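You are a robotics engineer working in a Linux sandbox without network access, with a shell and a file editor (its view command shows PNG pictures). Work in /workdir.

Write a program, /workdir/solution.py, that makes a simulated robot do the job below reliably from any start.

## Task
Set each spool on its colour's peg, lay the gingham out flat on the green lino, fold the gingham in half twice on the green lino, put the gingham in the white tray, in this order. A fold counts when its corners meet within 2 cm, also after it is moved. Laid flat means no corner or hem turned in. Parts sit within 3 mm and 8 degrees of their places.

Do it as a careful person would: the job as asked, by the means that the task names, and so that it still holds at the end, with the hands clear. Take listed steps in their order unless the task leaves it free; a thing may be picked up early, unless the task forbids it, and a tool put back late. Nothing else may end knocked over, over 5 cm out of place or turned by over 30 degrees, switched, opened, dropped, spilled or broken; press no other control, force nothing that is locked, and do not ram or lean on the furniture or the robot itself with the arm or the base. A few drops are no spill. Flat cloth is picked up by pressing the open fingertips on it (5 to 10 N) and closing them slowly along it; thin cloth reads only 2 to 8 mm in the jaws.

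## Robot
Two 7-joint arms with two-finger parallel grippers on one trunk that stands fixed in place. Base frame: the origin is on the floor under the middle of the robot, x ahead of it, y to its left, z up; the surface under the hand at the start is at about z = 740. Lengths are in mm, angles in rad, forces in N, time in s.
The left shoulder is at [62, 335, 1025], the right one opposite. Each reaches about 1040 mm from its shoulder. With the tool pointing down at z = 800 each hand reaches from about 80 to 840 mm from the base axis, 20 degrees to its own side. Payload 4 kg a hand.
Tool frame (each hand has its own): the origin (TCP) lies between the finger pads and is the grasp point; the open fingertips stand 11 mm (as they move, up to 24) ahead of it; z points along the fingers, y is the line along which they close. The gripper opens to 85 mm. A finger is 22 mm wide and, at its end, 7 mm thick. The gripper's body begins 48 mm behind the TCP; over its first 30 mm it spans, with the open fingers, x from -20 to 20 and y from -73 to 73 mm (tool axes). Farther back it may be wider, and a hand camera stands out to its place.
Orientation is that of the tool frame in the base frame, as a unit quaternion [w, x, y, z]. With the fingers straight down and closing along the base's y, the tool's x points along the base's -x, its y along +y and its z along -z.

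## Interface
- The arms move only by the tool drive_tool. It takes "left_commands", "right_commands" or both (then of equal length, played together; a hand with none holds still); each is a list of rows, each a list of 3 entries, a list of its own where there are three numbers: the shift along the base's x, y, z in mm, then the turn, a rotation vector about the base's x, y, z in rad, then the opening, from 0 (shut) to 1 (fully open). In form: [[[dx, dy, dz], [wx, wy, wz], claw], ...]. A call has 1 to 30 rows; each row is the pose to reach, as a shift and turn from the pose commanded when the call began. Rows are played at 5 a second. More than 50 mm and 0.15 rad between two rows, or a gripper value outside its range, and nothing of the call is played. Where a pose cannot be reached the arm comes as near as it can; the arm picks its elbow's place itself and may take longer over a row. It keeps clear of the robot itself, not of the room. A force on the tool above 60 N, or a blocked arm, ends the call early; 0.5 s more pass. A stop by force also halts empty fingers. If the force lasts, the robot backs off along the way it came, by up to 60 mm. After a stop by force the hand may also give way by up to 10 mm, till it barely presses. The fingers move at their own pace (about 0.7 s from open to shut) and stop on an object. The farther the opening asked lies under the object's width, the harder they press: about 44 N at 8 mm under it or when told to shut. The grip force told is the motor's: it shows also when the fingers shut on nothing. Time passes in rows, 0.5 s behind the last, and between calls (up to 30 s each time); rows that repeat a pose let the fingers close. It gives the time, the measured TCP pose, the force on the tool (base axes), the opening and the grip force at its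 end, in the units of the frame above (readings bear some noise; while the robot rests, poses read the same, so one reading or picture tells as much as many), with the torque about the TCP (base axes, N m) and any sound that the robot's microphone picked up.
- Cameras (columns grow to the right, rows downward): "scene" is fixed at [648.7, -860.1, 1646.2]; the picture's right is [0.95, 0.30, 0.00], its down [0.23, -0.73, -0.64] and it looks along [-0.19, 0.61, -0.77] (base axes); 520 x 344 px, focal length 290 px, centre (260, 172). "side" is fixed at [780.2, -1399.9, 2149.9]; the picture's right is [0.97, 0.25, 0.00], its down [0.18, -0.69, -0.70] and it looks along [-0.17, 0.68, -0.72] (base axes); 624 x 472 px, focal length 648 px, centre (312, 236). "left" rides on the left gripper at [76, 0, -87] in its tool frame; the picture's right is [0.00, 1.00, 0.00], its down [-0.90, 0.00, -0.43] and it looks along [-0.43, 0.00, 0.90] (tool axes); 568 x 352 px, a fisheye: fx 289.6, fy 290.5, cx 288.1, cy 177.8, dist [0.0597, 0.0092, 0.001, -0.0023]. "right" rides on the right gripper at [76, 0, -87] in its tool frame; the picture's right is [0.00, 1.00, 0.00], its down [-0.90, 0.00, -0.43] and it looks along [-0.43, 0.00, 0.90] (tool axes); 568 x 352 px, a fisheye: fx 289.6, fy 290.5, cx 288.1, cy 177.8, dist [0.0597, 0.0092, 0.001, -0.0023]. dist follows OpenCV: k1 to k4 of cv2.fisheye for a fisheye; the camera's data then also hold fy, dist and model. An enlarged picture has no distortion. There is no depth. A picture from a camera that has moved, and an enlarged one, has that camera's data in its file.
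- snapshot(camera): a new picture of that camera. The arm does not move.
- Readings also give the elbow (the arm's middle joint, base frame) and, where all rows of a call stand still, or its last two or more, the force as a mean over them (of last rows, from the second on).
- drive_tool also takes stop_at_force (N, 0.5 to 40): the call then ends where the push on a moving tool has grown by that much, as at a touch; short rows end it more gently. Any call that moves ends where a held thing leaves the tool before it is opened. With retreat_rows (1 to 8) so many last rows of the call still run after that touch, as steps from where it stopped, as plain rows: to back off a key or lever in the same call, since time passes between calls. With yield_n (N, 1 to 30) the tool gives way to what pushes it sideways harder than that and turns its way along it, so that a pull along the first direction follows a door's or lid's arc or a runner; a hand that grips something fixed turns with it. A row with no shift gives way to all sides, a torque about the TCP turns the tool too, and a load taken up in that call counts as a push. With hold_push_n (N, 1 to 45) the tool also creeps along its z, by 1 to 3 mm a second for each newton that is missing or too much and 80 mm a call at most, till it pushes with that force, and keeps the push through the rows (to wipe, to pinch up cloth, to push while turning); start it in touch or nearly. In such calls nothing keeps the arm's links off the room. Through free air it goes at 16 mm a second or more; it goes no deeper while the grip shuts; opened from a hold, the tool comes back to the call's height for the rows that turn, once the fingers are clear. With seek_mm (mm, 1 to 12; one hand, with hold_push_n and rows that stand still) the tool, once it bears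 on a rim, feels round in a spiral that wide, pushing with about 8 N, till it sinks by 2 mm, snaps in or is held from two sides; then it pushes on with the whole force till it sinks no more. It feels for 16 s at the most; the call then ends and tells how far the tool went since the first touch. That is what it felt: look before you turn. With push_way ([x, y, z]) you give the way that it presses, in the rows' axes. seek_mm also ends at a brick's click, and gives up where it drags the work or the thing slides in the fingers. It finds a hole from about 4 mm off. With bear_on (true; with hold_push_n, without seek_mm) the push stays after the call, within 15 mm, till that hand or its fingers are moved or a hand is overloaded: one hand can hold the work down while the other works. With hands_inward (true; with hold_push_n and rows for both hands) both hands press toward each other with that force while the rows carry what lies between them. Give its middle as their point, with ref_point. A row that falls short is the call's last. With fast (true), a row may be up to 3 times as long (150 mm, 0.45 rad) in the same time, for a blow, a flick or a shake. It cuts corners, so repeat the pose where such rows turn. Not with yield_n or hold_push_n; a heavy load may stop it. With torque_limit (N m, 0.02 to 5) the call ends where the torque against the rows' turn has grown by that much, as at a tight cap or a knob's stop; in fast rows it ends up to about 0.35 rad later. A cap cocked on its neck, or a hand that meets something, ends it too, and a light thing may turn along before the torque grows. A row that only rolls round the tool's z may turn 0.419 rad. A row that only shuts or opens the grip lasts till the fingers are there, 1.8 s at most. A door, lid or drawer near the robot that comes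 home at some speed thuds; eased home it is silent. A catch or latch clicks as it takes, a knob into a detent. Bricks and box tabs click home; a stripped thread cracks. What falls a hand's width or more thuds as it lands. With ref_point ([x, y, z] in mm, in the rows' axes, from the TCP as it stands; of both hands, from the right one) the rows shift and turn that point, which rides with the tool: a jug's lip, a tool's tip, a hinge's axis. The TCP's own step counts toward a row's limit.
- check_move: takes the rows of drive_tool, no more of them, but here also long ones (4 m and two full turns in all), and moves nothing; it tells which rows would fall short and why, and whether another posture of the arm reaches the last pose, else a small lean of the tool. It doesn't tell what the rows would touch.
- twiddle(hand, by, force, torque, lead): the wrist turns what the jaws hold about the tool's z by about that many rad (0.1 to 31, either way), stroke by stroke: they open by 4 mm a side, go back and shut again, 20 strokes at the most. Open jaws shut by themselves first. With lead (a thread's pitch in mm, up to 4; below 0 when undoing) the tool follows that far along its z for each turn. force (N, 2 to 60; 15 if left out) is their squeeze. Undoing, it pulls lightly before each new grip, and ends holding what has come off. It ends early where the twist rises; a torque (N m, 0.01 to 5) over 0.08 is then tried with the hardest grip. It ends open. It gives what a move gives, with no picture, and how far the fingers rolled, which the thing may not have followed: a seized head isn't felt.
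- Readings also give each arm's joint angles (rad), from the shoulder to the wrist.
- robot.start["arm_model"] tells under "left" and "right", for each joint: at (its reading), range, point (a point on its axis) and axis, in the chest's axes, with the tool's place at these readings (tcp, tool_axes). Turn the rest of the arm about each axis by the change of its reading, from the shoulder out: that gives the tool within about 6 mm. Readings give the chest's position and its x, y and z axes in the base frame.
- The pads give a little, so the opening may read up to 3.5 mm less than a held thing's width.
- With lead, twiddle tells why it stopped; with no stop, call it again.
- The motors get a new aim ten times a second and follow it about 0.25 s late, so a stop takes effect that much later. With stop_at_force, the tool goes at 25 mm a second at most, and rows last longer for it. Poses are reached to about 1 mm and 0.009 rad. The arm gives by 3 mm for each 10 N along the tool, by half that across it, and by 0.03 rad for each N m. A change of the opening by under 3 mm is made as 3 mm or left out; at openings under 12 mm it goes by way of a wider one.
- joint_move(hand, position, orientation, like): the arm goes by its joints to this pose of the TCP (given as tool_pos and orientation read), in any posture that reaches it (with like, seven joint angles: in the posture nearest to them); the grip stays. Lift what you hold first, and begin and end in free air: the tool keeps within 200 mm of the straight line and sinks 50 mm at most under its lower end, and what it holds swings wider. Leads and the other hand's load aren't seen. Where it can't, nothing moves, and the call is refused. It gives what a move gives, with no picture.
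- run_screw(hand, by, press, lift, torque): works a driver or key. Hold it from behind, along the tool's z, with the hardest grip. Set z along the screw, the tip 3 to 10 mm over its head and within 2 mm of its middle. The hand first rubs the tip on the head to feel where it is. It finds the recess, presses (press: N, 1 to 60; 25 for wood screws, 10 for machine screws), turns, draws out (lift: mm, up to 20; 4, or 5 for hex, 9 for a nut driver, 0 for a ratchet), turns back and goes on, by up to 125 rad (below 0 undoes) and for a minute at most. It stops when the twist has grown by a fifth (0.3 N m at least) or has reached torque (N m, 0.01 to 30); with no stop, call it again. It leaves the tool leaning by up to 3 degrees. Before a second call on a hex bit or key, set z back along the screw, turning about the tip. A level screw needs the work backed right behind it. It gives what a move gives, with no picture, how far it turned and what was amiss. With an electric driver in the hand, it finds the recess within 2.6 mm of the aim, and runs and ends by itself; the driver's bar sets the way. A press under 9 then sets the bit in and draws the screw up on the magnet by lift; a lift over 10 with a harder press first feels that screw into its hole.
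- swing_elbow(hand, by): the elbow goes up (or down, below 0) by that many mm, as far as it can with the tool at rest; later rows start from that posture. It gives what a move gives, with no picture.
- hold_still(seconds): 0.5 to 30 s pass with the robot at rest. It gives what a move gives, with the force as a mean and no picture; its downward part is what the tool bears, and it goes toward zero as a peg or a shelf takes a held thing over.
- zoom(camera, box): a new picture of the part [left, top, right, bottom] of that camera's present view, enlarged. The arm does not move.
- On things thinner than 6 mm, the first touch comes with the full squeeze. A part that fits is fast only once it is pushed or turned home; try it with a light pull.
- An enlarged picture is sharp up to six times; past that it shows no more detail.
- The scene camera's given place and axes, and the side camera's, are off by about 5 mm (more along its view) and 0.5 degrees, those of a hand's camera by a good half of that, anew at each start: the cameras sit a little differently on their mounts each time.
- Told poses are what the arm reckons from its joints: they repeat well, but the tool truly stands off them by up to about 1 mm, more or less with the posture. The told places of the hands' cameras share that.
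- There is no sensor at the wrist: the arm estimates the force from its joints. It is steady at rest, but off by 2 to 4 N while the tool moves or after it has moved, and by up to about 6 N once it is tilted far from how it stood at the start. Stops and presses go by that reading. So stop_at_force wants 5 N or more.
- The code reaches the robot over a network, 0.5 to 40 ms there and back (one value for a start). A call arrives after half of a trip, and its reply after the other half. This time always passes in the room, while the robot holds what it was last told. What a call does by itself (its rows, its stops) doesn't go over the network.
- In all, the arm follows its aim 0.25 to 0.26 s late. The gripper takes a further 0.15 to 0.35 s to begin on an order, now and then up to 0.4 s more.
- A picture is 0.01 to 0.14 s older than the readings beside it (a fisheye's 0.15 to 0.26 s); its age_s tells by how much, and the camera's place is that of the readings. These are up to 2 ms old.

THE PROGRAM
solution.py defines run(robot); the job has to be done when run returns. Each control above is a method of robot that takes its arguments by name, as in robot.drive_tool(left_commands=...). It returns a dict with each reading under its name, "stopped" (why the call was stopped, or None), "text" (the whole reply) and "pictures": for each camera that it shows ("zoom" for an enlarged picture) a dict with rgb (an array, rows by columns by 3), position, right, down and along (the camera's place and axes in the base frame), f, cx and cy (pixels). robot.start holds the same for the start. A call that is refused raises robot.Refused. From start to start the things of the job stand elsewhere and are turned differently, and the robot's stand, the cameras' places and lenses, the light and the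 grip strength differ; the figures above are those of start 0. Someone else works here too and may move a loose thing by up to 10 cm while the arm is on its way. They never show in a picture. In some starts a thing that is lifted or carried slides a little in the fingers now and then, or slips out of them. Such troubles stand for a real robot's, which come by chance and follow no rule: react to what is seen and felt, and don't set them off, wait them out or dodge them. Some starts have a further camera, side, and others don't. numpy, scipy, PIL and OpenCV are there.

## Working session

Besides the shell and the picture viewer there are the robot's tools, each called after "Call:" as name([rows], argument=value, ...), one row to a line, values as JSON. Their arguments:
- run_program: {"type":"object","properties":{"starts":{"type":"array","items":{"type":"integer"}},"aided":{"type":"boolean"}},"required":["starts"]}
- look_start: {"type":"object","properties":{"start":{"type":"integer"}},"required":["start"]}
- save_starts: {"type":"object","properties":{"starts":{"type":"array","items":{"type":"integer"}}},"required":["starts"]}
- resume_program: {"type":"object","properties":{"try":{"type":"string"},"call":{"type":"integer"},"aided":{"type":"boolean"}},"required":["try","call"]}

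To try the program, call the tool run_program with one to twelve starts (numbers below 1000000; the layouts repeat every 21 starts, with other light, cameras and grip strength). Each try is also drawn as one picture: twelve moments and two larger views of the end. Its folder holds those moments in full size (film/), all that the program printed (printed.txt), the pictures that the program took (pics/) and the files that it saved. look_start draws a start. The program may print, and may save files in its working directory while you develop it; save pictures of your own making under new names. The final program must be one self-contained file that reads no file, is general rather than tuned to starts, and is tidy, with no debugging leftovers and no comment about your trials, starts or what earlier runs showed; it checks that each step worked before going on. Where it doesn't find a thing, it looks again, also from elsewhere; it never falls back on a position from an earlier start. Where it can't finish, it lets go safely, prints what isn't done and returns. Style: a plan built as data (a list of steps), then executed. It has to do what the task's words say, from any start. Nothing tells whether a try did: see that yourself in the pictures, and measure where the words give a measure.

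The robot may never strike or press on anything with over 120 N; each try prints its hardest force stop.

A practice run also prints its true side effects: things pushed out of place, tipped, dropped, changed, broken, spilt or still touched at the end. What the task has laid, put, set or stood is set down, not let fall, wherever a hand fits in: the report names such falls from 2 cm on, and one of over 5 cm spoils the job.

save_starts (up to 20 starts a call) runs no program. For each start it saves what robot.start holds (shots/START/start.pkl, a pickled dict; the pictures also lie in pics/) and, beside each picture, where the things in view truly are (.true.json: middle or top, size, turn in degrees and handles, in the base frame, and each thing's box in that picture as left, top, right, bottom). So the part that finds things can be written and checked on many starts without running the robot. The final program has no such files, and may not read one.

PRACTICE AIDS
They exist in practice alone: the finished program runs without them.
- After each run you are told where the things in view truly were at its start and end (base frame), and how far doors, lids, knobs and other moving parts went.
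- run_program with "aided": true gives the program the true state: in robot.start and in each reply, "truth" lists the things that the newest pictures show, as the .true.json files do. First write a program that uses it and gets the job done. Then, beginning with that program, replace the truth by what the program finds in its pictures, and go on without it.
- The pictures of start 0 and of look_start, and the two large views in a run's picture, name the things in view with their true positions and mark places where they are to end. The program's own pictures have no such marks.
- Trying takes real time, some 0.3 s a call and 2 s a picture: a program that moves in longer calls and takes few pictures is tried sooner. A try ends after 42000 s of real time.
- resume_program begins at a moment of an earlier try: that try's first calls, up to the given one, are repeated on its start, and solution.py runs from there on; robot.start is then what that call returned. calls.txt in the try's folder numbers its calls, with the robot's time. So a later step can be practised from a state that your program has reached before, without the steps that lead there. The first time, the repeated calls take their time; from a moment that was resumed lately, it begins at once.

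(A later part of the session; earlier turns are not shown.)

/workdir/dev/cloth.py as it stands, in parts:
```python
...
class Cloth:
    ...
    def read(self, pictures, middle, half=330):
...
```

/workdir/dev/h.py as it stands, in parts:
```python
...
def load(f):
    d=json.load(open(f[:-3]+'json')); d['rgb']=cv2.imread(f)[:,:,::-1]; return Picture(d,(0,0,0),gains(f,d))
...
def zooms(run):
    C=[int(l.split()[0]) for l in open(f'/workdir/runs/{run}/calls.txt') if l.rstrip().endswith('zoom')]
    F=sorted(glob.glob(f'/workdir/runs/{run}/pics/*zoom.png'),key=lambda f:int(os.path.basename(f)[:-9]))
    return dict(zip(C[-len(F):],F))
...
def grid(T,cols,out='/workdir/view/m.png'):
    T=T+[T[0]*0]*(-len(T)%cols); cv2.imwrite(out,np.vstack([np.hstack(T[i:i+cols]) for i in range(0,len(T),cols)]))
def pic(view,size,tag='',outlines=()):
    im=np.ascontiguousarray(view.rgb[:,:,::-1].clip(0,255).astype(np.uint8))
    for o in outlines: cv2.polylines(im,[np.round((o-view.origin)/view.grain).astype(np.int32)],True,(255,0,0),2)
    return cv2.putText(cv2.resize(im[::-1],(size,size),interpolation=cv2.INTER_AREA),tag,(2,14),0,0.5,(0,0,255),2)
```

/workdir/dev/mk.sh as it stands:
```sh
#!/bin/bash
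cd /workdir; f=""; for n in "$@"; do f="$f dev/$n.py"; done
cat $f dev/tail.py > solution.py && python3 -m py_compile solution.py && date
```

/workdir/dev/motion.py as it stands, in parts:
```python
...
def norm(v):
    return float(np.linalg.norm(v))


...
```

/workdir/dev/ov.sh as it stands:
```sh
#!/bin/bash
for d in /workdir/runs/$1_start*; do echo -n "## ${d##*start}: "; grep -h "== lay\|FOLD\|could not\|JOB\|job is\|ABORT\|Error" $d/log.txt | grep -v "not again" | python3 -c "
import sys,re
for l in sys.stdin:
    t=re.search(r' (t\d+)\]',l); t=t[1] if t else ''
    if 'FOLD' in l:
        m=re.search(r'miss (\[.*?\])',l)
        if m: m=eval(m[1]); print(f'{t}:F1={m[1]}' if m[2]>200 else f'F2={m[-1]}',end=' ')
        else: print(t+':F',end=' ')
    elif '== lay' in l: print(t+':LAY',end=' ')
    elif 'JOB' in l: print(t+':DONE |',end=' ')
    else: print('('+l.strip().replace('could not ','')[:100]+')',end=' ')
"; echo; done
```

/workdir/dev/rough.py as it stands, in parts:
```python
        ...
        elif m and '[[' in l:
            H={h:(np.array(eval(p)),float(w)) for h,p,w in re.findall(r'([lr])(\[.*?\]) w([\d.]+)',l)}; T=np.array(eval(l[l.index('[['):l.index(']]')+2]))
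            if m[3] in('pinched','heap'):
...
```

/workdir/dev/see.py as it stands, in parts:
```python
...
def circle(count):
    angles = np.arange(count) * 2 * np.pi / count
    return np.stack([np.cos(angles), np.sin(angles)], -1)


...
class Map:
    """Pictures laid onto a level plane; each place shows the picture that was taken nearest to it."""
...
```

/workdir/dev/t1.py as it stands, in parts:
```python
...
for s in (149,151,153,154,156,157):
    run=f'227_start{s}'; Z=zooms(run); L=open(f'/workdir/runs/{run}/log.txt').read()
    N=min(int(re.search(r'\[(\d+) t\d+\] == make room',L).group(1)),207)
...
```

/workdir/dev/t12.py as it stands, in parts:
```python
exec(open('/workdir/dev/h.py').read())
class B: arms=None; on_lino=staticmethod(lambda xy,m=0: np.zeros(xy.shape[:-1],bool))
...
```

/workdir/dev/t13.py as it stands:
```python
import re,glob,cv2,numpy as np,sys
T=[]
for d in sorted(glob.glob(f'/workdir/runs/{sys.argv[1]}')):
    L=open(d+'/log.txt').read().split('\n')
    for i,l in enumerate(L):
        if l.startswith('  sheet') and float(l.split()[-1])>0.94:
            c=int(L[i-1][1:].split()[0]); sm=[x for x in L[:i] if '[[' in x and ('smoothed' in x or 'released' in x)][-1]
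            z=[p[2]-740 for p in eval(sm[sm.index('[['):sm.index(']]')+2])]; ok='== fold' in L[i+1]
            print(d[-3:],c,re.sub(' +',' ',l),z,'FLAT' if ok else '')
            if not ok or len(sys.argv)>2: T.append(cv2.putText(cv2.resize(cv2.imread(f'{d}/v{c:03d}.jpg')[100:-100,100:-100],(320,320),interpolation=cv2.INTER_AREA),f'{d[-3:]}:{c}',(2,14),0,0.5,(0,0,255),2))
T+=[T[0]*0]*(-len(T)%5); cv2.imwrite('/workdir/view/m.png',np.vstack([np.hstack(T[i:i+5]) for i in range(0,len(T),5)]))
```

View /workdir/view/m.png

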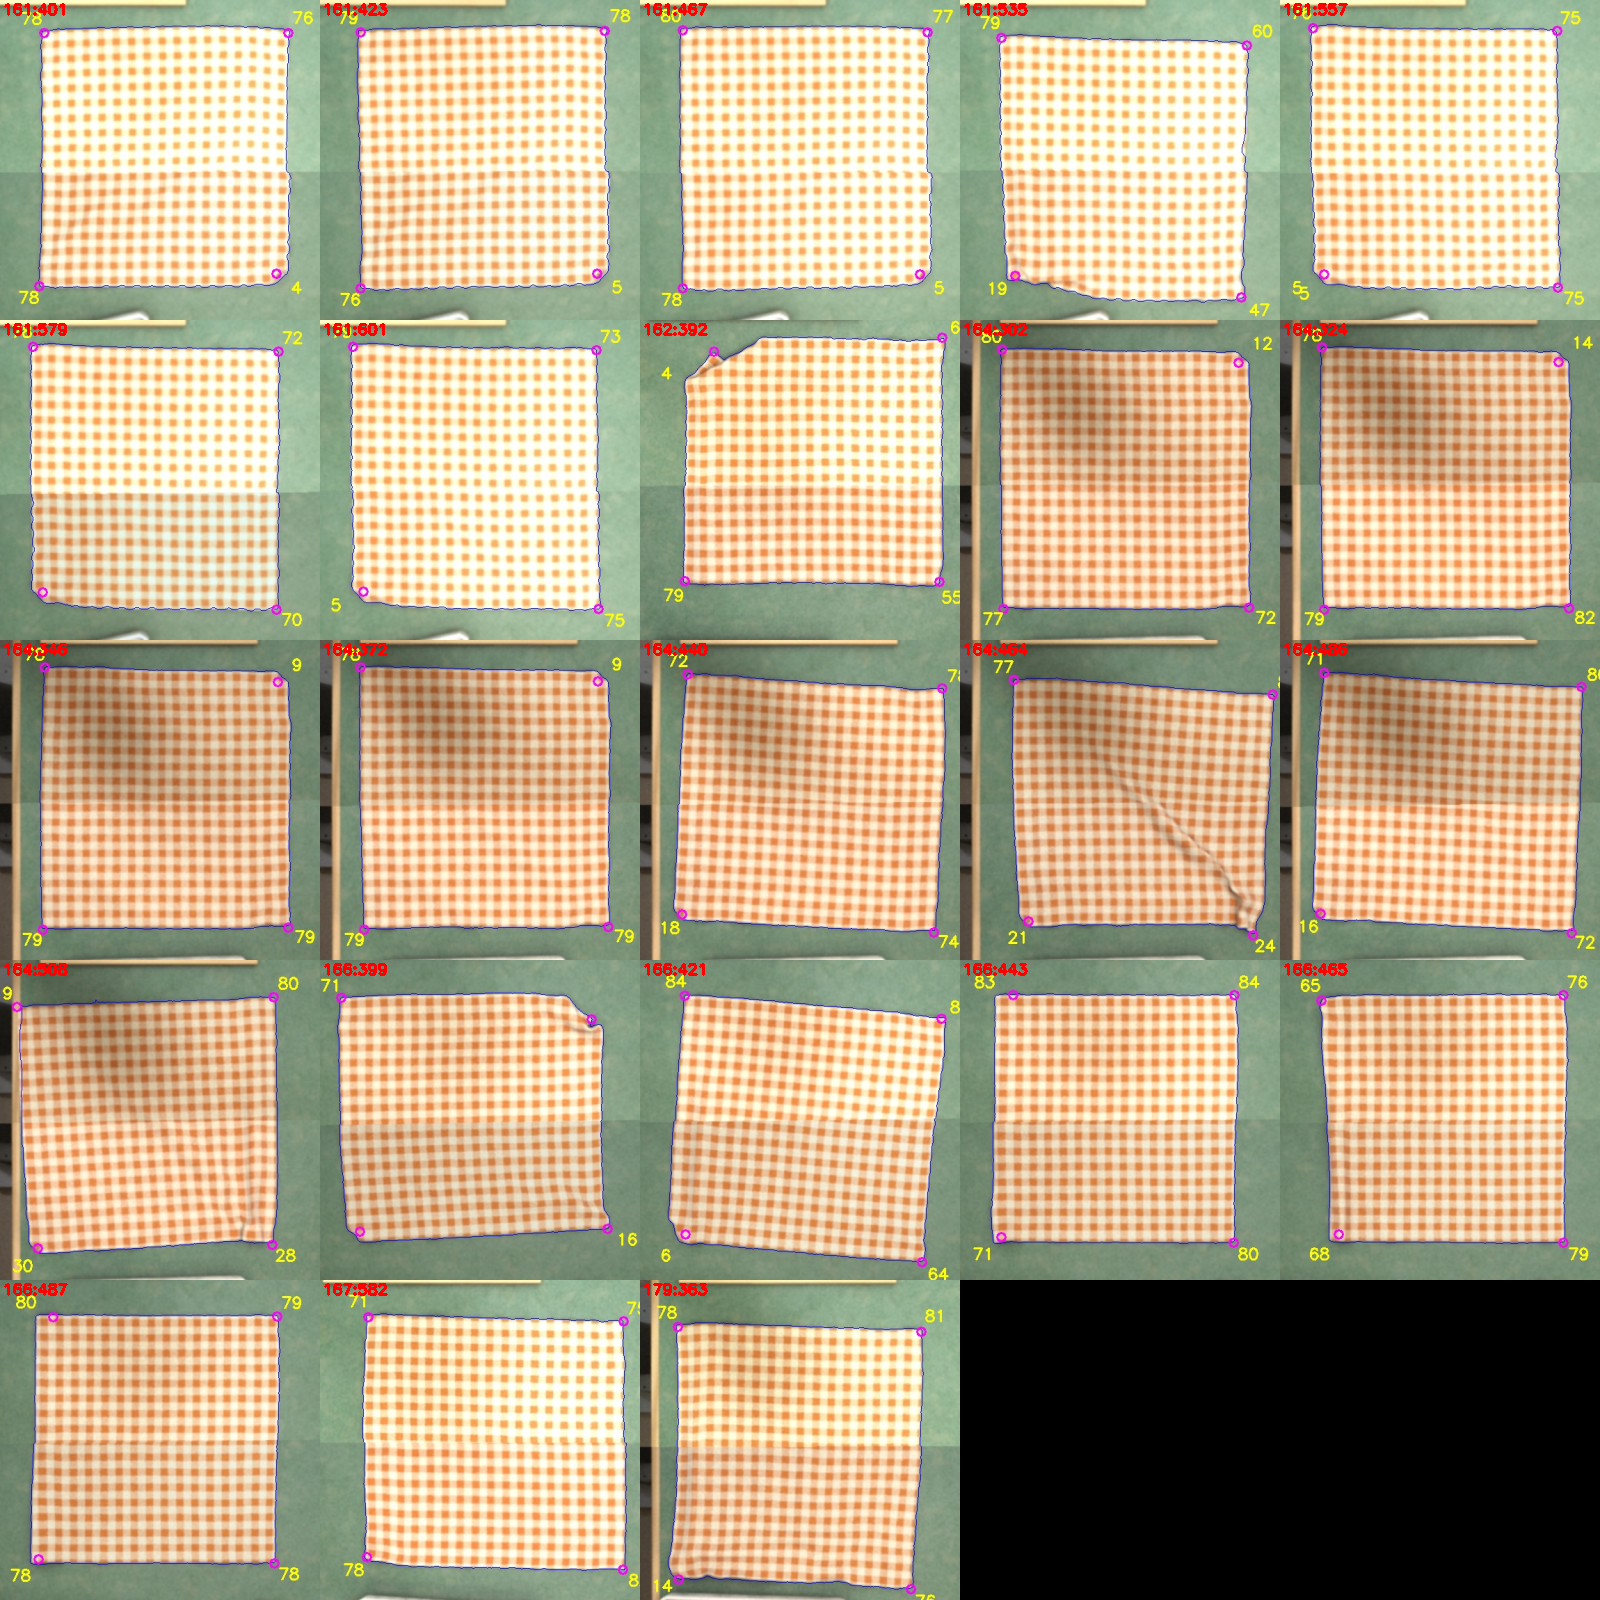

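```bash
cd /workdir && cat dev/ears.py; python3 dev/t13.py '227_*' | awk '{print $1,$2,$8,$9,$10,$11,$12,$13,$14}' | tr '\n' ';' ; dev/ov.sh 227 | cut -c1-200
```

```text
import sys,re,glob,ast,numpy as np
# corner relative to its hand at each stage: (ahead, outward, height)
for d in sys.argv[1:]:
    rows=[];cur=None
    for l in open(f'/workdir/runs/{d}/log.txt'):
        m=re.match(r'\[(\d+) t(\d+)\] (pinched|taut|laid|lowered|smoothed) (.*?) ?(\[\[.*\]\]) (\S+)',l)
        if l.startswith('  sheet') and cur and 'smoothed' in cur:
            way=1 if cur['laid'][0]['l'][0][0]>500 else -1; s=f"{d[-3:]}:{cur['n']} way{way:+d}"
            for h,sd in (('l',1),('r',-1)):
                p,w=cur['laid'][0][h]; i=np.linalg.norm(cur['laid'][1]-p,axis=1).argmin(); s+=f" |{h}{'ABCD'[i]} w{w}"
                for k in ('pinched','laid','lowered','smoothed'):
                    ref=cur['lowered' if k=='smoothed' else k][0][h][0]; c=cur[k][1][i]; s+=f" {(c[0]-ref[0])*way:+d},{(c[1]-ref[1])*sd:+d},{c[2]-740}"
            w=l.split(); print(s,f"=> {float(w[-1])*100:.0f}/{float(w[-2]):.0f}"); cur=None
        if not m: continue
        H={h:(np.array(ast.literal_eval(p)),w) for h,p,w in re.findall(r'([lr])(\[.*?\]) w(\S+)',m[4])}
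        if m[3]=='pinched': cur={'n':m[1]} if len(H)==2 else None
        if cur is not None: cur[m[3]]=(H,np.array(ast.literal_eval(m[5])))
148 298 2.3 1.042 [6, 1, 1, 5] FLAT;149 241 4.1 1.042 [1, 1, 1, 4] FLAT;150 347 4.3 1.027 [2, 1, 1, 58] FLAT;151 399 39.5 0.961 [1, 7, 5, 1] ;151 421 3.5 1.032 [3, 5, 3, 6] FLAT;151 610 6.2 0.994 [1, 1, 1, 1] ;151 632 12.3 1.028 [1, 1, 1, 1] ;151 654 4.7 1.033 [1, 1, 1, 1] FLAT;152 414 ] 6.2 1.016 [2, 4, 2, 3];153 243 10.3 1.03 [4, 30, 5, 1] ;153 265 5.1 1.035 [4, 12, 5, 1] FLAT;154 492 4.8 1.035 [1, 1, 3, 1] FLAT;155 244 18.4 0.968 [1, 1, 2, 1] ;155 266 5.3 1.029 [1, 1, 2, 1] FLAT;156 251 6.7 0.985 [1, 1, 1, 1] ;156 273 5.5 1.031 [1, 1, 1, 2] FLAT;157 386 27.1 1.028 [5, 3, 3, 26] ;157 408 25.7 1.03 [4, 3, 3, 28] ;157 430 27.2 1.036 [4, 3, 3, 27] ;157 452 27.2 1.034 [4, 3, 3, 27] ;157 474 27.1 1.036 [4, 3, 3, 27] ;157 496 27.5 1.037 [4, 3, 3, 27] ;157 719 10.7 1.025 [1, 1, 1, 17] ;158 365 4.2 1.017 [6, 1, 1, 1] FLAT;158 537 10.7 0.991 [1, 1, 5, 18] ;158 559 7.4 1.03 [1, 2, 2, 15] FLAT;159 273 3.3 1.039 [1, 1, 1, 4] FLAT;## 148: t234:LAY t563:F1=8 F2=21 F2=21 F2=20 F2=34 (put the gingham in the tray: the corners do not meet) t689:LAY (ABORT) 
## 149: t234:LAY t432:F1=6 F2=12 F2=12 F2=21 (the job is done) 
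## 150: t213:LAY t696:F1=8 F2=28 F2=28 F2=51 (put the gingham in the tray: the corners do not meet) t807:LAY (ABORT) 
## 151: t292:LAY t783:F1=10 (fold it in half again: the hanging corners be taken) t840:LAY t1240:F1=17 F2=10 F2=10 F2=24 (put the gingham in the tray: the gingham lies askew on the tray) t1348:LAY (AB
## 152: t295:LAY t810:F1=11 F2=30 F2=30 F2=29 F2=33 F2=43 (the job is done) 
## 153: t237:LAY t469:F1=16 F2=26 F2=26 F2=32 F2=46 (put the gingham in the tray: the corners do not meet) t597:LAY (ABORT) 
## 154: (set each spool on its peg: not on their pegs: red) t574:LAY t776:F1=7 F2=15 F2=15 F2=57 (put the gingham in the tray: the corners do not meet) t886:LAY (ABORT) 
## 155: t209:LAY t484:F1=5 F2=12 F2=12 F2=32 (the job is done) 
## 156: t279:LAY t512:F1=8 F2=13 F2=13 F2=25 (the job is done) 
## 157: t378:LAY (ABORT) 
## 158: t386:LAY t696:F1=9 F2=147 (fold it in half again: the corners do not meet) t771:LAY t1079:F1=24 (fold it in half again: the hanging corners be taken) t1137:LAY (ABORT) 
```

```bash
cd /workdir && cat > dev/trace.py <<'E'
# trace.py run:corner:lastcall ... : crops round one true corner over time
exec(open('/workdir/dev/h.py').read())
rows=[]
for a in sys.argv[1:]:
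    run,ci,rng=a.split(':'); ci=int(ci); lo,hi=map(int,rng.split('-')); Z=zooms(run); T=[]; last=None; tag=''
    for l in open(f'/workdir/runs/{run}/log.txt'):
        m=re.match(r'\[(\d+) t(\d+)\] +(\w+)',l)
        if not m: continue
        c=int(m[1])
        if '[[' in l and m[3] in('trailed','laid','released','smoothed'): last=np.array(eval(l[l.index('[['):l.index(']]')+2]))[ci]
        if m[3] in('pinched','heap') and '[[' in l:
            q=np.array(eval(l[l.index('[['):l.index(']]')+2]))[ci]
            for h,p,w in re.findall(r'([lr])(\[.*?\]) w([\d.]+)',l):
                p=np.array(eval(p))
                if p[2]<812 and norm((p-q)[:2])<60: tag+=f'{m[3][0].upper()}{norm((p-q)[:2]):.0f}w{w} '
        if m[3] in('see','close') and last is not None and lo<=c<=hi:
            P=[load(Z[k]) for k in (c-2,c) if k in Z]; v=Map(P,min(last[2],760),last,45,.5)
            if v.seen.mean()>.8 and (m[3]=='see' or False):
                im=pic(v,130,f'{c} z{last[2]-740}'); cv2.circle(im,(65,65),3,(255,0,255),1); cv2.putText(im,tag,(2,125),0,.4,(255,0,0),1); T.append(im); tag=''
    T=T[:24]; rows+=T+[T[0]*0]*(-len(T)%12)
grid(rows,12)
E
python3 dev/trace.py 237_start164:3:0-600 237_start161:1:0-410 237_start161:2:0-410 237_start161:3:0-410 227_start157:3:0-410 237_start160:0:0-290 227_start153:1:0-290 237_start179:3:0-390
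```

```text
(no output)
```

View /workdir/view/m.png

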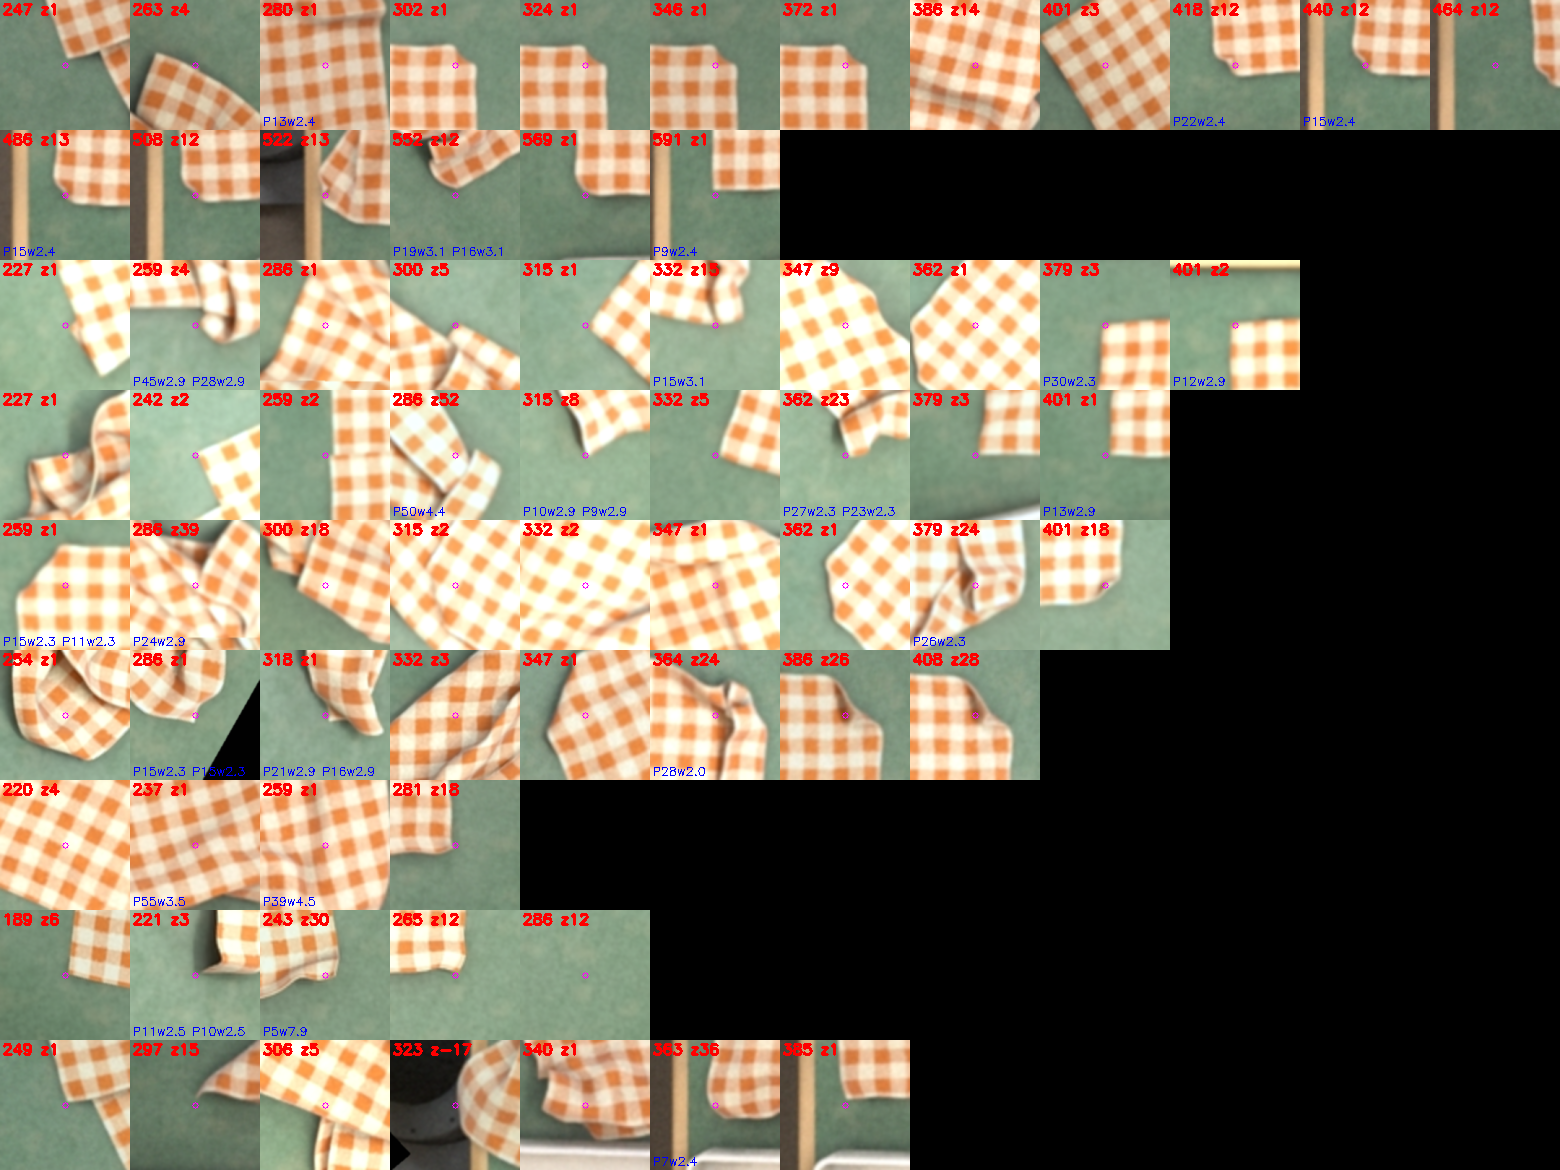

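```bash
cd /workdir && wc -l dev/*.py | tail -80 | awk '{printf "%s %s; ", $1, $2}' && cat dev/all.sh && ls src 2>/dev/null
```

```text
47 dev/e74.py; 18 dev/e75.py; 37 dev/e76.py; 33 dev/e77.py; 34 dev/e78.py; 17 dev/e79.py; 13 dev/e8.py; 22 dev/e80.py; 38 dev/e81.py; 15 dev/e82.py; 21 dev/e83.py; 27 dev/e84.py; 12 dev/e85.py; 16 dev/e86.py; 3 dev/e87.py; 5 dev/e88.py; 6 dev/e89.py; 16 dev/e9.py; 11 dev/e90.py; 17 dev/ears.py; 4 dev/ed.py; 21 dev/fine.py; 17 dev/fk.py; 278 dev/fold.py; 83 dev/fold_v1.py; 280 dev/fold_v10.py; 171 dev/fold_v2.py; 194 dev/fold_v3.py; 183 dev/fold_v4.py; 188 dev/fold_v5.py; 183 dev/fold_v6.py; 187 dev/fold_v7.py; 196 dev/fold_v8.py; 291 dev/fold_v9.py; 45 dev/full.py; 24 dev/h.py; 12 dev/held.py; 10 dev/k.py; 14 dev/lay.py; 36 dev/log.py; 19 dev/mont.py; 189 dev/motion.py; 1 dev/noS.py; 6 dev/pj.py; 47 dev/plan.py; 6 dev/pp.py; 19 dev/rough.py; 367 dev/see.py; 309 dev/see_v1.py; 126 dev/seecloth.py; 61 dev/seecloth_v1.py; 15 dev/seq.py; 325 dev/spools.py; 268 dev/spools_v1.py; 26 dev/sq.py; 14 dev/sqs.py; 24 dev/sum.py; 16 dev/t1.py; 17 dev/t10.py; 17 dev/t11.py; 5 dev/t12.py; 11 dev/t13.py; 7 dev/t2.py; 8 dev/t3.py; 17 dev/t4.py; 8 dev/t5.py; 6 dev/t6.py; 9 dev/t7.py; 14 dev/t9.py; 10 dev/tail.py; 9 dev/towsim.py; 21 dev/trace.py; 71 dev/tray.py; 15 dev/varpics.py; 10 dev/vz.py; 20 dev/w.py; 21 dev/x.py; 37 dev/y.py; 9 dev/z.py; 8309 total; #!/bin/bash
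/workdir/dev/mk.sh motion see seecloth bench spools tray cloth fold plan log clog x full "$@"
```

```bash
cd /workdir && cat dev/cloth.py
```

```text
# ---------------------------------------------------------------- the cloth

PINCH_WIDTH, PINCH_PUSH = 40.0, 6.0
SIDE_WIDTH, SIDE_HOLD = 35.0, 30.5
LANDING = ((44, 0.4), (33, 0.4), (24, 0.4), (14, 0.24), (5, 0.0))
GOOD_CORNER = 0.15
MOST_LAYS = 40
FACING_YAWS = {"left": np.pi / 2, "right": 3 * np.pi / 2}


def yaw_along(hand, way):
    """The yaw at which the fingers close along this way, so that it points to the other hand at a yaw of pi."""
    return np.pi + wrap(heading(way) + side_of(hand) * np.pi / 2)


def over_table(xy, yaw, width=PINCH_WIDTH):
    return Pose(at(xy, TABLE + tip_ahead(width) + 7), yaw, width=width)


def hem_pose(hand, hem, abreast=False):
    """The pose just over the cloth in which the fingers close along the hem; abreast, with the camera over the cloth."""
    if abreast:
        return over_table(hem.xy + 12 * hem.inward + (SIDE_HOLD - FROM_SIDE) * hem.along,
                          easy_yaw(hand, hem.xy, heading(-hem.inward), 2 * np.pi), SIDE_WIDTH)
    return over_table(hem.xy + FROM_HEM * hem.inward, yaw_along(hand, hem.along))


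def arms_apart(poses):
    """How far each hand is from the other arm, seen from above."""
    return min(np.linalg.norm(np.linspace(SHOULDER[hand], poses[hand].p, 40)[:, :2] - poses[other(hand)].p[:2], axis=1).min()
               for hand in HANDS)


class Cloth:
    """Lays the gingham out flat."""

    def __init__(self, bench, spools, tray):
        self.bench, self.arms, self.spools, self.tray = bench, bench.arms, spools, tray
        self.place = self.strip = self.near_end = self.far_end = self.wood = self.levels = self.view = self.sheet = None
        self.last_way = 1

    def choose_place(self):
        """Looks the table over and finds the widest strip of free lino."""
        self.bench.survey()
        view, lino = self.bench.table, self.bench.lino
        cloth = view.gingham()
        bare = view.grown(view.grown(view.lino | view.grown(cloth, 12), 12), -12)
        ys, x = view.xy[:, 0, 1], 510.0
        blocked = ys[np.any(~bare & (abs(view.xy[..., 0] - x) < SIDE / 2), 1)]
        room = abs(ys[:, None] - blocked).min(1) - SIDE / 2
        y = ys[np.argmax(np.minimum(room, 50) - 0.1 * abs(ys))]
        self.place, self.strip = np.array([x, y]), (blocked[blocked < y].max(), blocked[blocked > y].min())
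        ahead = ~bare & (abs(view.xy[..., 1] - y) < SIDE / 2 - 20) & (view.xy[..., 0] > x + SIDE / 2)
        self.near_end, self.far_end = view.xy[lino, 0].min(), np.min(view.xy[ahead, 0] - 30, initial=780)
        if self.wood is None:
            self.wood = view.grown(view.grown(~view.lino & ~view.grown(cloth, 20), -3), 4)
        board = view.box(self.spools.board, self.spools.way, 170, 95)
        floors = board | view.box(self.tray.middle, self.tray.way, TRAY_INSIDE, TRAY_INSIDE)
        things = view.grown(view.grown(self.wood & ~board, -6), 4) & ~view.grown(floors, -4)
        self.levels = {TABLE + 35: view.distance(things),
                       STAND_TOP + SPOOL_LENGTH + 2: view.distance(view.box(self.spools.stand, self.spools.way, 152, 32))}
        print(stamp(), "place", self.place, self.strip, self.near_end, self.far_end)  # dev

    def make_room(self):
        """Slides the tray a little way off if the cloth would hardly fit beside it."""
        self.tray.find()
        self.choose_place()
        lacking = SIDE + 85 - (self.strip[1] - self.strip[0])
        if lacking > 15 and not self.tray.slid:
            self.tray.slide(min(lacking, TRAY_PLAY))
            self.tray.find()
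            self.wood = None
            self.choose_place()
        print(stamp(), "tray", self.tray.middle, np.degrees(heading(self.tray.way)), TRUTH.get("white tray"))  # dev

    def read(self, pictures, middle, half=330):
        self.view = view = Map(pictures, TABLE + 2, middle, half)
        outlines = view.outlines(view.gingham(self.bench.table.at(self.wood, view.xy) > 0.5))
        if not outlines or area(outlines[0]) < (np.min(half) / 3.5) ** 2:
            raise Trouble("the gingham is not in sight")
        corners = find_corners(view, outlines[0])
        show(view, outlines[0], corners)  # dev
        return outlines[0], corners

    def inspect(self, middle):
        """The outline and corners of the cloth that lies about there, seen with both hands."""
        return self.read(self.bench.look_with_both([middle + [0, 115 * side_of(h)] for h in HANDS], 470), middle)

    def find(self):
        """The outline and corners of the cloth, wherever on the table it lies."""
        with contextlib.suppress(Trouble):
            outline, corners = self.inspect(self.place)
            if abs(outline - self.place).max() < 300:
                return outline, corners
        self.choose_place()
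        return self.read(self.bench.overview, (540, -85), np.array([400, 640]))

    def can_pinch(self, hand, pose):
        return in_reach(hand, pose, 20) and abs(pose.yaw - mid_yaw(hand, pose.p)) < 2.6 \
            and clearance(self.bench.table, self.levels, pose) > 0

    def bear(self, paths, push):
        """Takes the hands through these poses while they press down."""
        self.arms.move(paths, step=8, hold_push_n=push, push_way=[0, 0, -1])

    def press(self, hands, push):
        self.bear({hand: [self.arms.pose(hand).shifted(-4 * UP)] * 4 for hand in hands}, push)

    def gather(self, poses):
        """Presses the open fingertips on the cloth, shuts them and lifts a little."""
        self.bench.travel_both(poses)
        self.press(poses, PINCH_PUSH)
        self.bear({hand: [self.arms.pose(hand).but(width=0)] for hand in poses}, PINCH_PUSH)
        self.rise(poses, 28)
        state("pinched")  # dev
        return self.holds(poses)

    def put_back(self, poses):
        """Lowers what the fingers have gathered and draws it flat again by opening them."""
        self.arms.move({hand: [pose.but(width=0)] for hand, pose in poses.items()}, step=15)
        self.press(poses, PINCH_PUSH)
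        self.bear({hand: [self.arms.pose(hand).but(width=pose.width + 2)] for hand, pose in poses.items()}, PINCH_PUSH)
        self.rise(poses, 20)

    def pinch(self, poses):
        if not self.gather(poses):
            self.put_back(poses)
            raise Trouble("the fingers missed the cloth")

    def rise(self, hands, by):
        self.arms.move({hand: [self.arms.pose(hand).shifted(by * UP)] for hand in hands}, step=28)

    def holds(self, hands):
        return all(self.arms.opening(hand) > 0.9 for hand in hands)

    def check_hold(self, hands):
        if not self.holds(hands):
            raise Trouble("the cloth is not in the fingers")

    def take_hems(self, hems):
        """Looks at each hand's place on a hem from close by and pinches it."""
        abreast = len(hems) > 1
        self.bench.travel_both({hand: eye_pose(hand, hem.xy, 240, hem_pose(hand, hem, True).yaw if abreast else None)
                                for hand, hem in hems.items()})
        poses = {}
        for hand, hem in hems.items():
            found = [h for c in self.read([self.bench.picture(hand)], hem.xy, 130)[1] for h in c.hems
                     if norm(h.xy - hem.xy) < 25 and min(h.along @ hem.along, h.inward @ hem.inward) > 0.7]
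            view = self.view
            if not found and view.at(view.warmth, hem.xy + FROM_HEM * hem.inward) < 0.11:
                raise Trouble("a corner is no longer where it was seen")
            poses[hand] = hem_pose(hand, min(found or [hem], key=lambda h: norm(h.xy - hem.xy)), abreast)
        self.pinch(poses)

    def release(self, hands):
        self.arms.grip({hand: PINCH_WIDTH for hand in hands})
        self.rise(hands, 55)
        state("released")  # dev

    def let_go(self):
        """Lays down on the lino whatever the hands still hold, opens them and lifts them clear."""
        arms = self.arms
        holders = [hand for hand in HANDS if arms.asked[hand] == 0 and self.holds([hand])]
        for hand in HANDS:
            if hand not in holders[:1]:
                arms.grip({hand: 50})
                self.bench.lift_clear(hand)
        for hand in holders[:1]:
            with contextlib.suppress(Trouble):
                self.trail(hand)
            arms.grip({hand: 50})
        self.bench.go_home()

    def lane(self, hand):
        return self.place + [-200, -130 * side_of(hand)], self.place + [165, 25 + 180 * side_of(hand)]

    def trail(self, hand):
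        """Lifts the held cloth till it hangs free and lays it out behind the hand."""
        self.bench.park(other(hand))
        first, last = self.lane(hand)
        now, yaw = self.arms.pose(hand), yaw_along(hand, first - last)
        lift = [now.but(p=at(now.p, TABLE + 200)), Pose(at((now.p[:2] + self.place) / 2, TABLE + 450), now.yaw, width=0),
                Pose(at(first, TABLE + 470), yaw, width=0)]
        self.bench.go(hand, *[reachable(hand, pose) for pose in lift], step=35)
        self.arms.rest(1.0)
        lay = [Pose(at(first + t * (last - first), TABLE + z), yaw, width=0) for t, z in ((0.35, 300), (0.7, 130), (1, 60))]
        self.bench.go(hand, *[reachable(hand, pose) for pose in lay], step=28)
        state("trailed")  # dev
        self.check_hold([hand])

    def shake_out(self, outline):
        """Takes the heap by its top and draws it out, so that a corner trails behind."""
        view, middle = self.view, centroid(outline)
        inside = view.xy[view.grown(view.filled(outline), -15)][::23]
        options = ((hand, reachable(hand, over_table(xy, mid_yaw(hand, xy), 50)))
                   for xy in sorted(inside, key=lambda xy: norm(xy - middle))
                   for hand in sorted(HANDS, key=lambda h: norm(xy - SHOULDER[h][:2])))
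        hand, pose = next((option for option in options if self.can_pinch(*option)), (None, None))
        if not hand:
            raise Trouble("the gingham is out of reach")
        self.bench.park(other(hand))
        self.bench.travel(hand, pose.shifted((20 if area(outline) < 0.35 * SIDE ** 2 else 6) * UP))
        self.arms.grip({hand: 0})
        state("heap")  # dev
        if self.arms.opening(hand) < 1:
            self.arms.grip({hand: pose.width})
            self.pinch({hand: pose})
        return hand

    def abreast(self, middle, z, gap, yaws=None, turn=np.pi / 2):
        """Poses of the shut hands that far apart on a level line."""
        poses = {hand: Pose(at(middle + side_of(hand) * gap / 2 * toward(turn), TABLE + z),
                            yaws[hand] if yaws else np.pi, width=0) for hand in HANDS}
        return {hand: reachable(hand, within_reach(hand, pose)) for hand, pose in poses.items()}

    def move_abreast(self, stages, **options):
        self.bench.move({hand: [stage[hand] for stage in stages] for hand in HANDS}, **options)

    def gap(self):
        return norm(self.arms.pose("left").p - self.arms.pose("right").p)

    def hang(self, goal, height, yaws=None):
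        """Lifts the cloth by both hands and brings them side by side over the goal."""
        now = {hand: self.arms.pose(hand) for hand in HANDS}
        line, middle = now["left"].p - now["right"].p, (now["left"].p + now["right"].p)[:2] / 2
        turn = wrap(np.pi / 2 - heading(line))
        self.move_abreast([self.abreast(middle + t * (goal - middle), z * height, norm(line[:2]) - 4,
                                        {h: now[h].yaw + t * ((yaws[h] if yaws else np.pi) - now[h].yaw) for h in HANDS},
                                        heading(line) + t * turn)
                           for t, z in ((0, 0.33), (0.2, 0.66), (0.5, 0.95), (0.75, 1), (1, 1))], step=35)

    def draw_taut(self, middle, height, most, yaws=None):
        """Draws the hands apart till the cloth between them is taut; tells how far apart they are then."""
        for _ in range(4):
            goal = self.abreast(middle, height, max(self.gap(), most), yaws)
            free = self.arms.move({hand: [goal[hand]] for hand in HANDS}, stop_at_force=7)
            pull = (self.arms.force("right") - self.arms.force("left"))[1] / 2
            print("  stretch", round(self.gap()), round(pull, 1))  # dev
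            if free or pull > 2.5:
                break
        state("taut")  # dev
        self.check_hold(HANDS)
        return self.gap() - (0 if free else 7)

    def spread(self):
        """Hangs the cloth between the hands and lays it down behind them; tells how far apart they are."""
        end = self.place[0] + SIDE / 2 - 18
        start = np.array([end - 467, self.place[1]])
        self.hang(start, 385)
        gap = self.draw_taut(start, 385, 440)
        aside = max(gap - SIDE, 0) / 2
        self.move_abreast([self.abreast(start + [x, y], z, gap) for x, y, z in
                           ((0, 0, 368), (100, 0, 316), (422, aside, 64), (467, aside, 59))], step=25)
        state("laid")  # dev
        return gap

    def lay_by_sides(self, hems):
        """Hangs the cloth by two opposite hems, lays it down behind the hands and strokes the held pleat flat."""
        arms, way = self.arms, -np.sign(hems["left"].along[0])
        yaws = FACING_YAWS
        end = self.place + [way * (SIDE / 2 - 62), 0]
        start = np.array([np.clip(end[0] - way * 440, 215, self.far_end), end[1]])
        self.take_hems(hems)
        self.hang(start, 355, yaws)
        gap = self.draw_taut(start, 355, max(self.gap() + 6, SIDE - 28), yaws)

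        def stage(xy, tips, tilt=0.0):
            poses = self.abreast(xy, tips + tip_ahead(0), gap, yaws)
            return {hand: pose.but(lean=[way * tilt, 0]).shifted(tip_ahead(0) * np.array([-way * np.sin(tilt), 0, np.cos(tilt) - 1]))
                    if tilt else pose for hand, pose in poses.items()}

        landing = [stage(end, tips, tilt) for tips, tilt in LANDING]
        self.move_abreast([stage(start, 314), stage(start + [way * 105, 0], 276), stage(end - [way * 40, 0], 50),
                           landing[0]], step=25)
        self.move_abreast(landing[1:], step=10)
        state("lowered")  # dev
        self.press(HANDS, PINCH_PUSH)
        self.bear({hand: [arms.pose(hand).but(width=SIDE_WIDTH + 4)] for hand in HANDS}, PINCH_PUSH)
        self.bear({hand: [arms.pose(hand).shifted([way * 25, 0, 0])] for hand in HANDS}, 4)
        self.rise(HANDS, 55)
        self.last_way = way
        state("smoothed")  # dev

    def next_corner(self, holder, aim, adjacent):
        """Takes, with the free hand, the best corner of the cloth that trails behind the holder."""
        free, held = other(holder), self.arms.pose(holder)
        yaw = yaw_along(free, held.p[:2] - aim)
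        options = []
        for corner in self.read([self.bench.look(free, aim, 430, yaw + np.pi / 2, WIDE)], aim, 300)[1]:
            distance = norm(corner.xy - held.p[:2])
            for hem in corner.hems:
                pose = hem_pose(free, hem)
                if self.can_pinch(free, pose) and arms_apart({free: pose, holder: held}) > 165:
                    merit = min(corner.quality, 0.45) + (235 < distance < 345) * (0.5 if adjacent else 0.2 * (corner.quality > 0.15))
                    options.append((merit + distance / 4000 + 0.02 * hem.along @ unit(held.p[:2] - hem.xy), corner, hem))
        if not options:
            raise Trouble("no second corner is free")
        _, corner, hem = max(options, key=lambda option: option[0])
        print("  next", corner.xy, round(corner.quality, 2), round(norm(corner.xy - held.p[:2])))  # dev
        self.take_hems({free: hem})

    def open_out(self, holder, by_corner):
        """Opens the held cloth out, taking corner after corner with the free hand till two of them share a hem."""
        spread = False
        for _ in range(5):
            if not spread:
                self.trail(holder)
            aim = self.place + [-40, 0] if spread else np.mean(self.lane(holder), 0) + [-50, -45 * side_of(holder)]
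            self.next_corner(holder, aim, spread)
            spread, by_corner = by_corner, True
            if spread and self.spread() < 350:
                break
            self.release([holder])
            holder = other(holder)
        self.release([hand for hand in HANDS if self.arms.asked[hand] == 0])

    def best_pair(self, outline, corners):
        """Places on two opposite hems, near the ends of the hem between them, that the hands can take together; or None."""
        pairs, open_share = [], area(outline) / SIDE ** 2
        for left, right in itertools.permutations(corners, 2):
            line, front = left.xy - right.xy, (left.hem_toward(right.xy), right.hem_toward(left.xy))
            hems = {hand: corner.hems[corner.hems[0] is hem] for hand, corner, hem in zip(HANDS, (left, right), front)}
            shared = min(-front[0].along @ unit(line), front[1].along @ unit(line), front[0].inward @ front[1].inward) > 0.85
            square = min(-side_of(hand) * hem.inward @ unit(line) for hand, hem in hems.items()) > 0.7
            quality = min(left.quality, right.quality)
            if shared and square and 270 < norm(line) < SIDE + 25 and unit(line)[1] > 0.6 and (quality > 0.2 or open_share > 0.65) \
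                    and all(self.can_pinch(hand, hem_pose(hand, hem, True)) for hand, hem in hems.items()):
                pairs.append((quality + min(norm(line), SIDE) / 200 + 0.3 * self.last_way * front[0].inward[0], hems))
        return max(pairs, key=lambda pair: pair[0])[1] if pairs else None

    def lay_flat(self):
        """Lays the cloth down by a hem again and again; where that gains nothing, opens it out anew from a corner."""
        self.last_way, widest, idle = 1, 0, 0
        for attempt in range(MOST_LAYS):
            self.bench.untwist()
            outline, corners = self.find()
            self.sheet = Sheet(outline)
            print("  sheet", self.sheet.sides, round(self.sheet.flaw, 1), round(self.sheet.area / SIDE ** 2, 3))  # dev
            if self.sheet.is_flat():
                return
            idle = 0 if self.sheet.area > 1.015 * widest else idle + 1
            widest = max(widest, self.sheet.area)
            pair = self.best_pair(outline, corners) if idle < (2 if widest < 0.9 * SIDE ** 2 else 3) else None
            singles = [(hand, hem) for c in corners if c.quality > GOOD_CORNER for hem in c.hems
                       for hand in sorted(HANDS, key=lambda h: -side_of(h) * (c.xy - self.place)[1])
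                       if self.can_pinch(hand, hem_pose(hand, hem))]
            try:
                if pair:
                    self.lay_by_sides(pair)
                    continue
                self.last_way, widest = 1, 0
                if singles:
                    hand, hem = singles[attempt % len(singles) if idle else 0]
                    self.bench.park(other(hand))
                    self.take_hems({hand: hem})
                    self.open_out(hand, True)
                else:
                    self.open_out(self.shake_out(outline), False)
            except Trouble as trouble:
                print(f"gingham: {trouble}; looking again")
                self.let_go()
        raise Trouble("the gingham does not lie flat")
```

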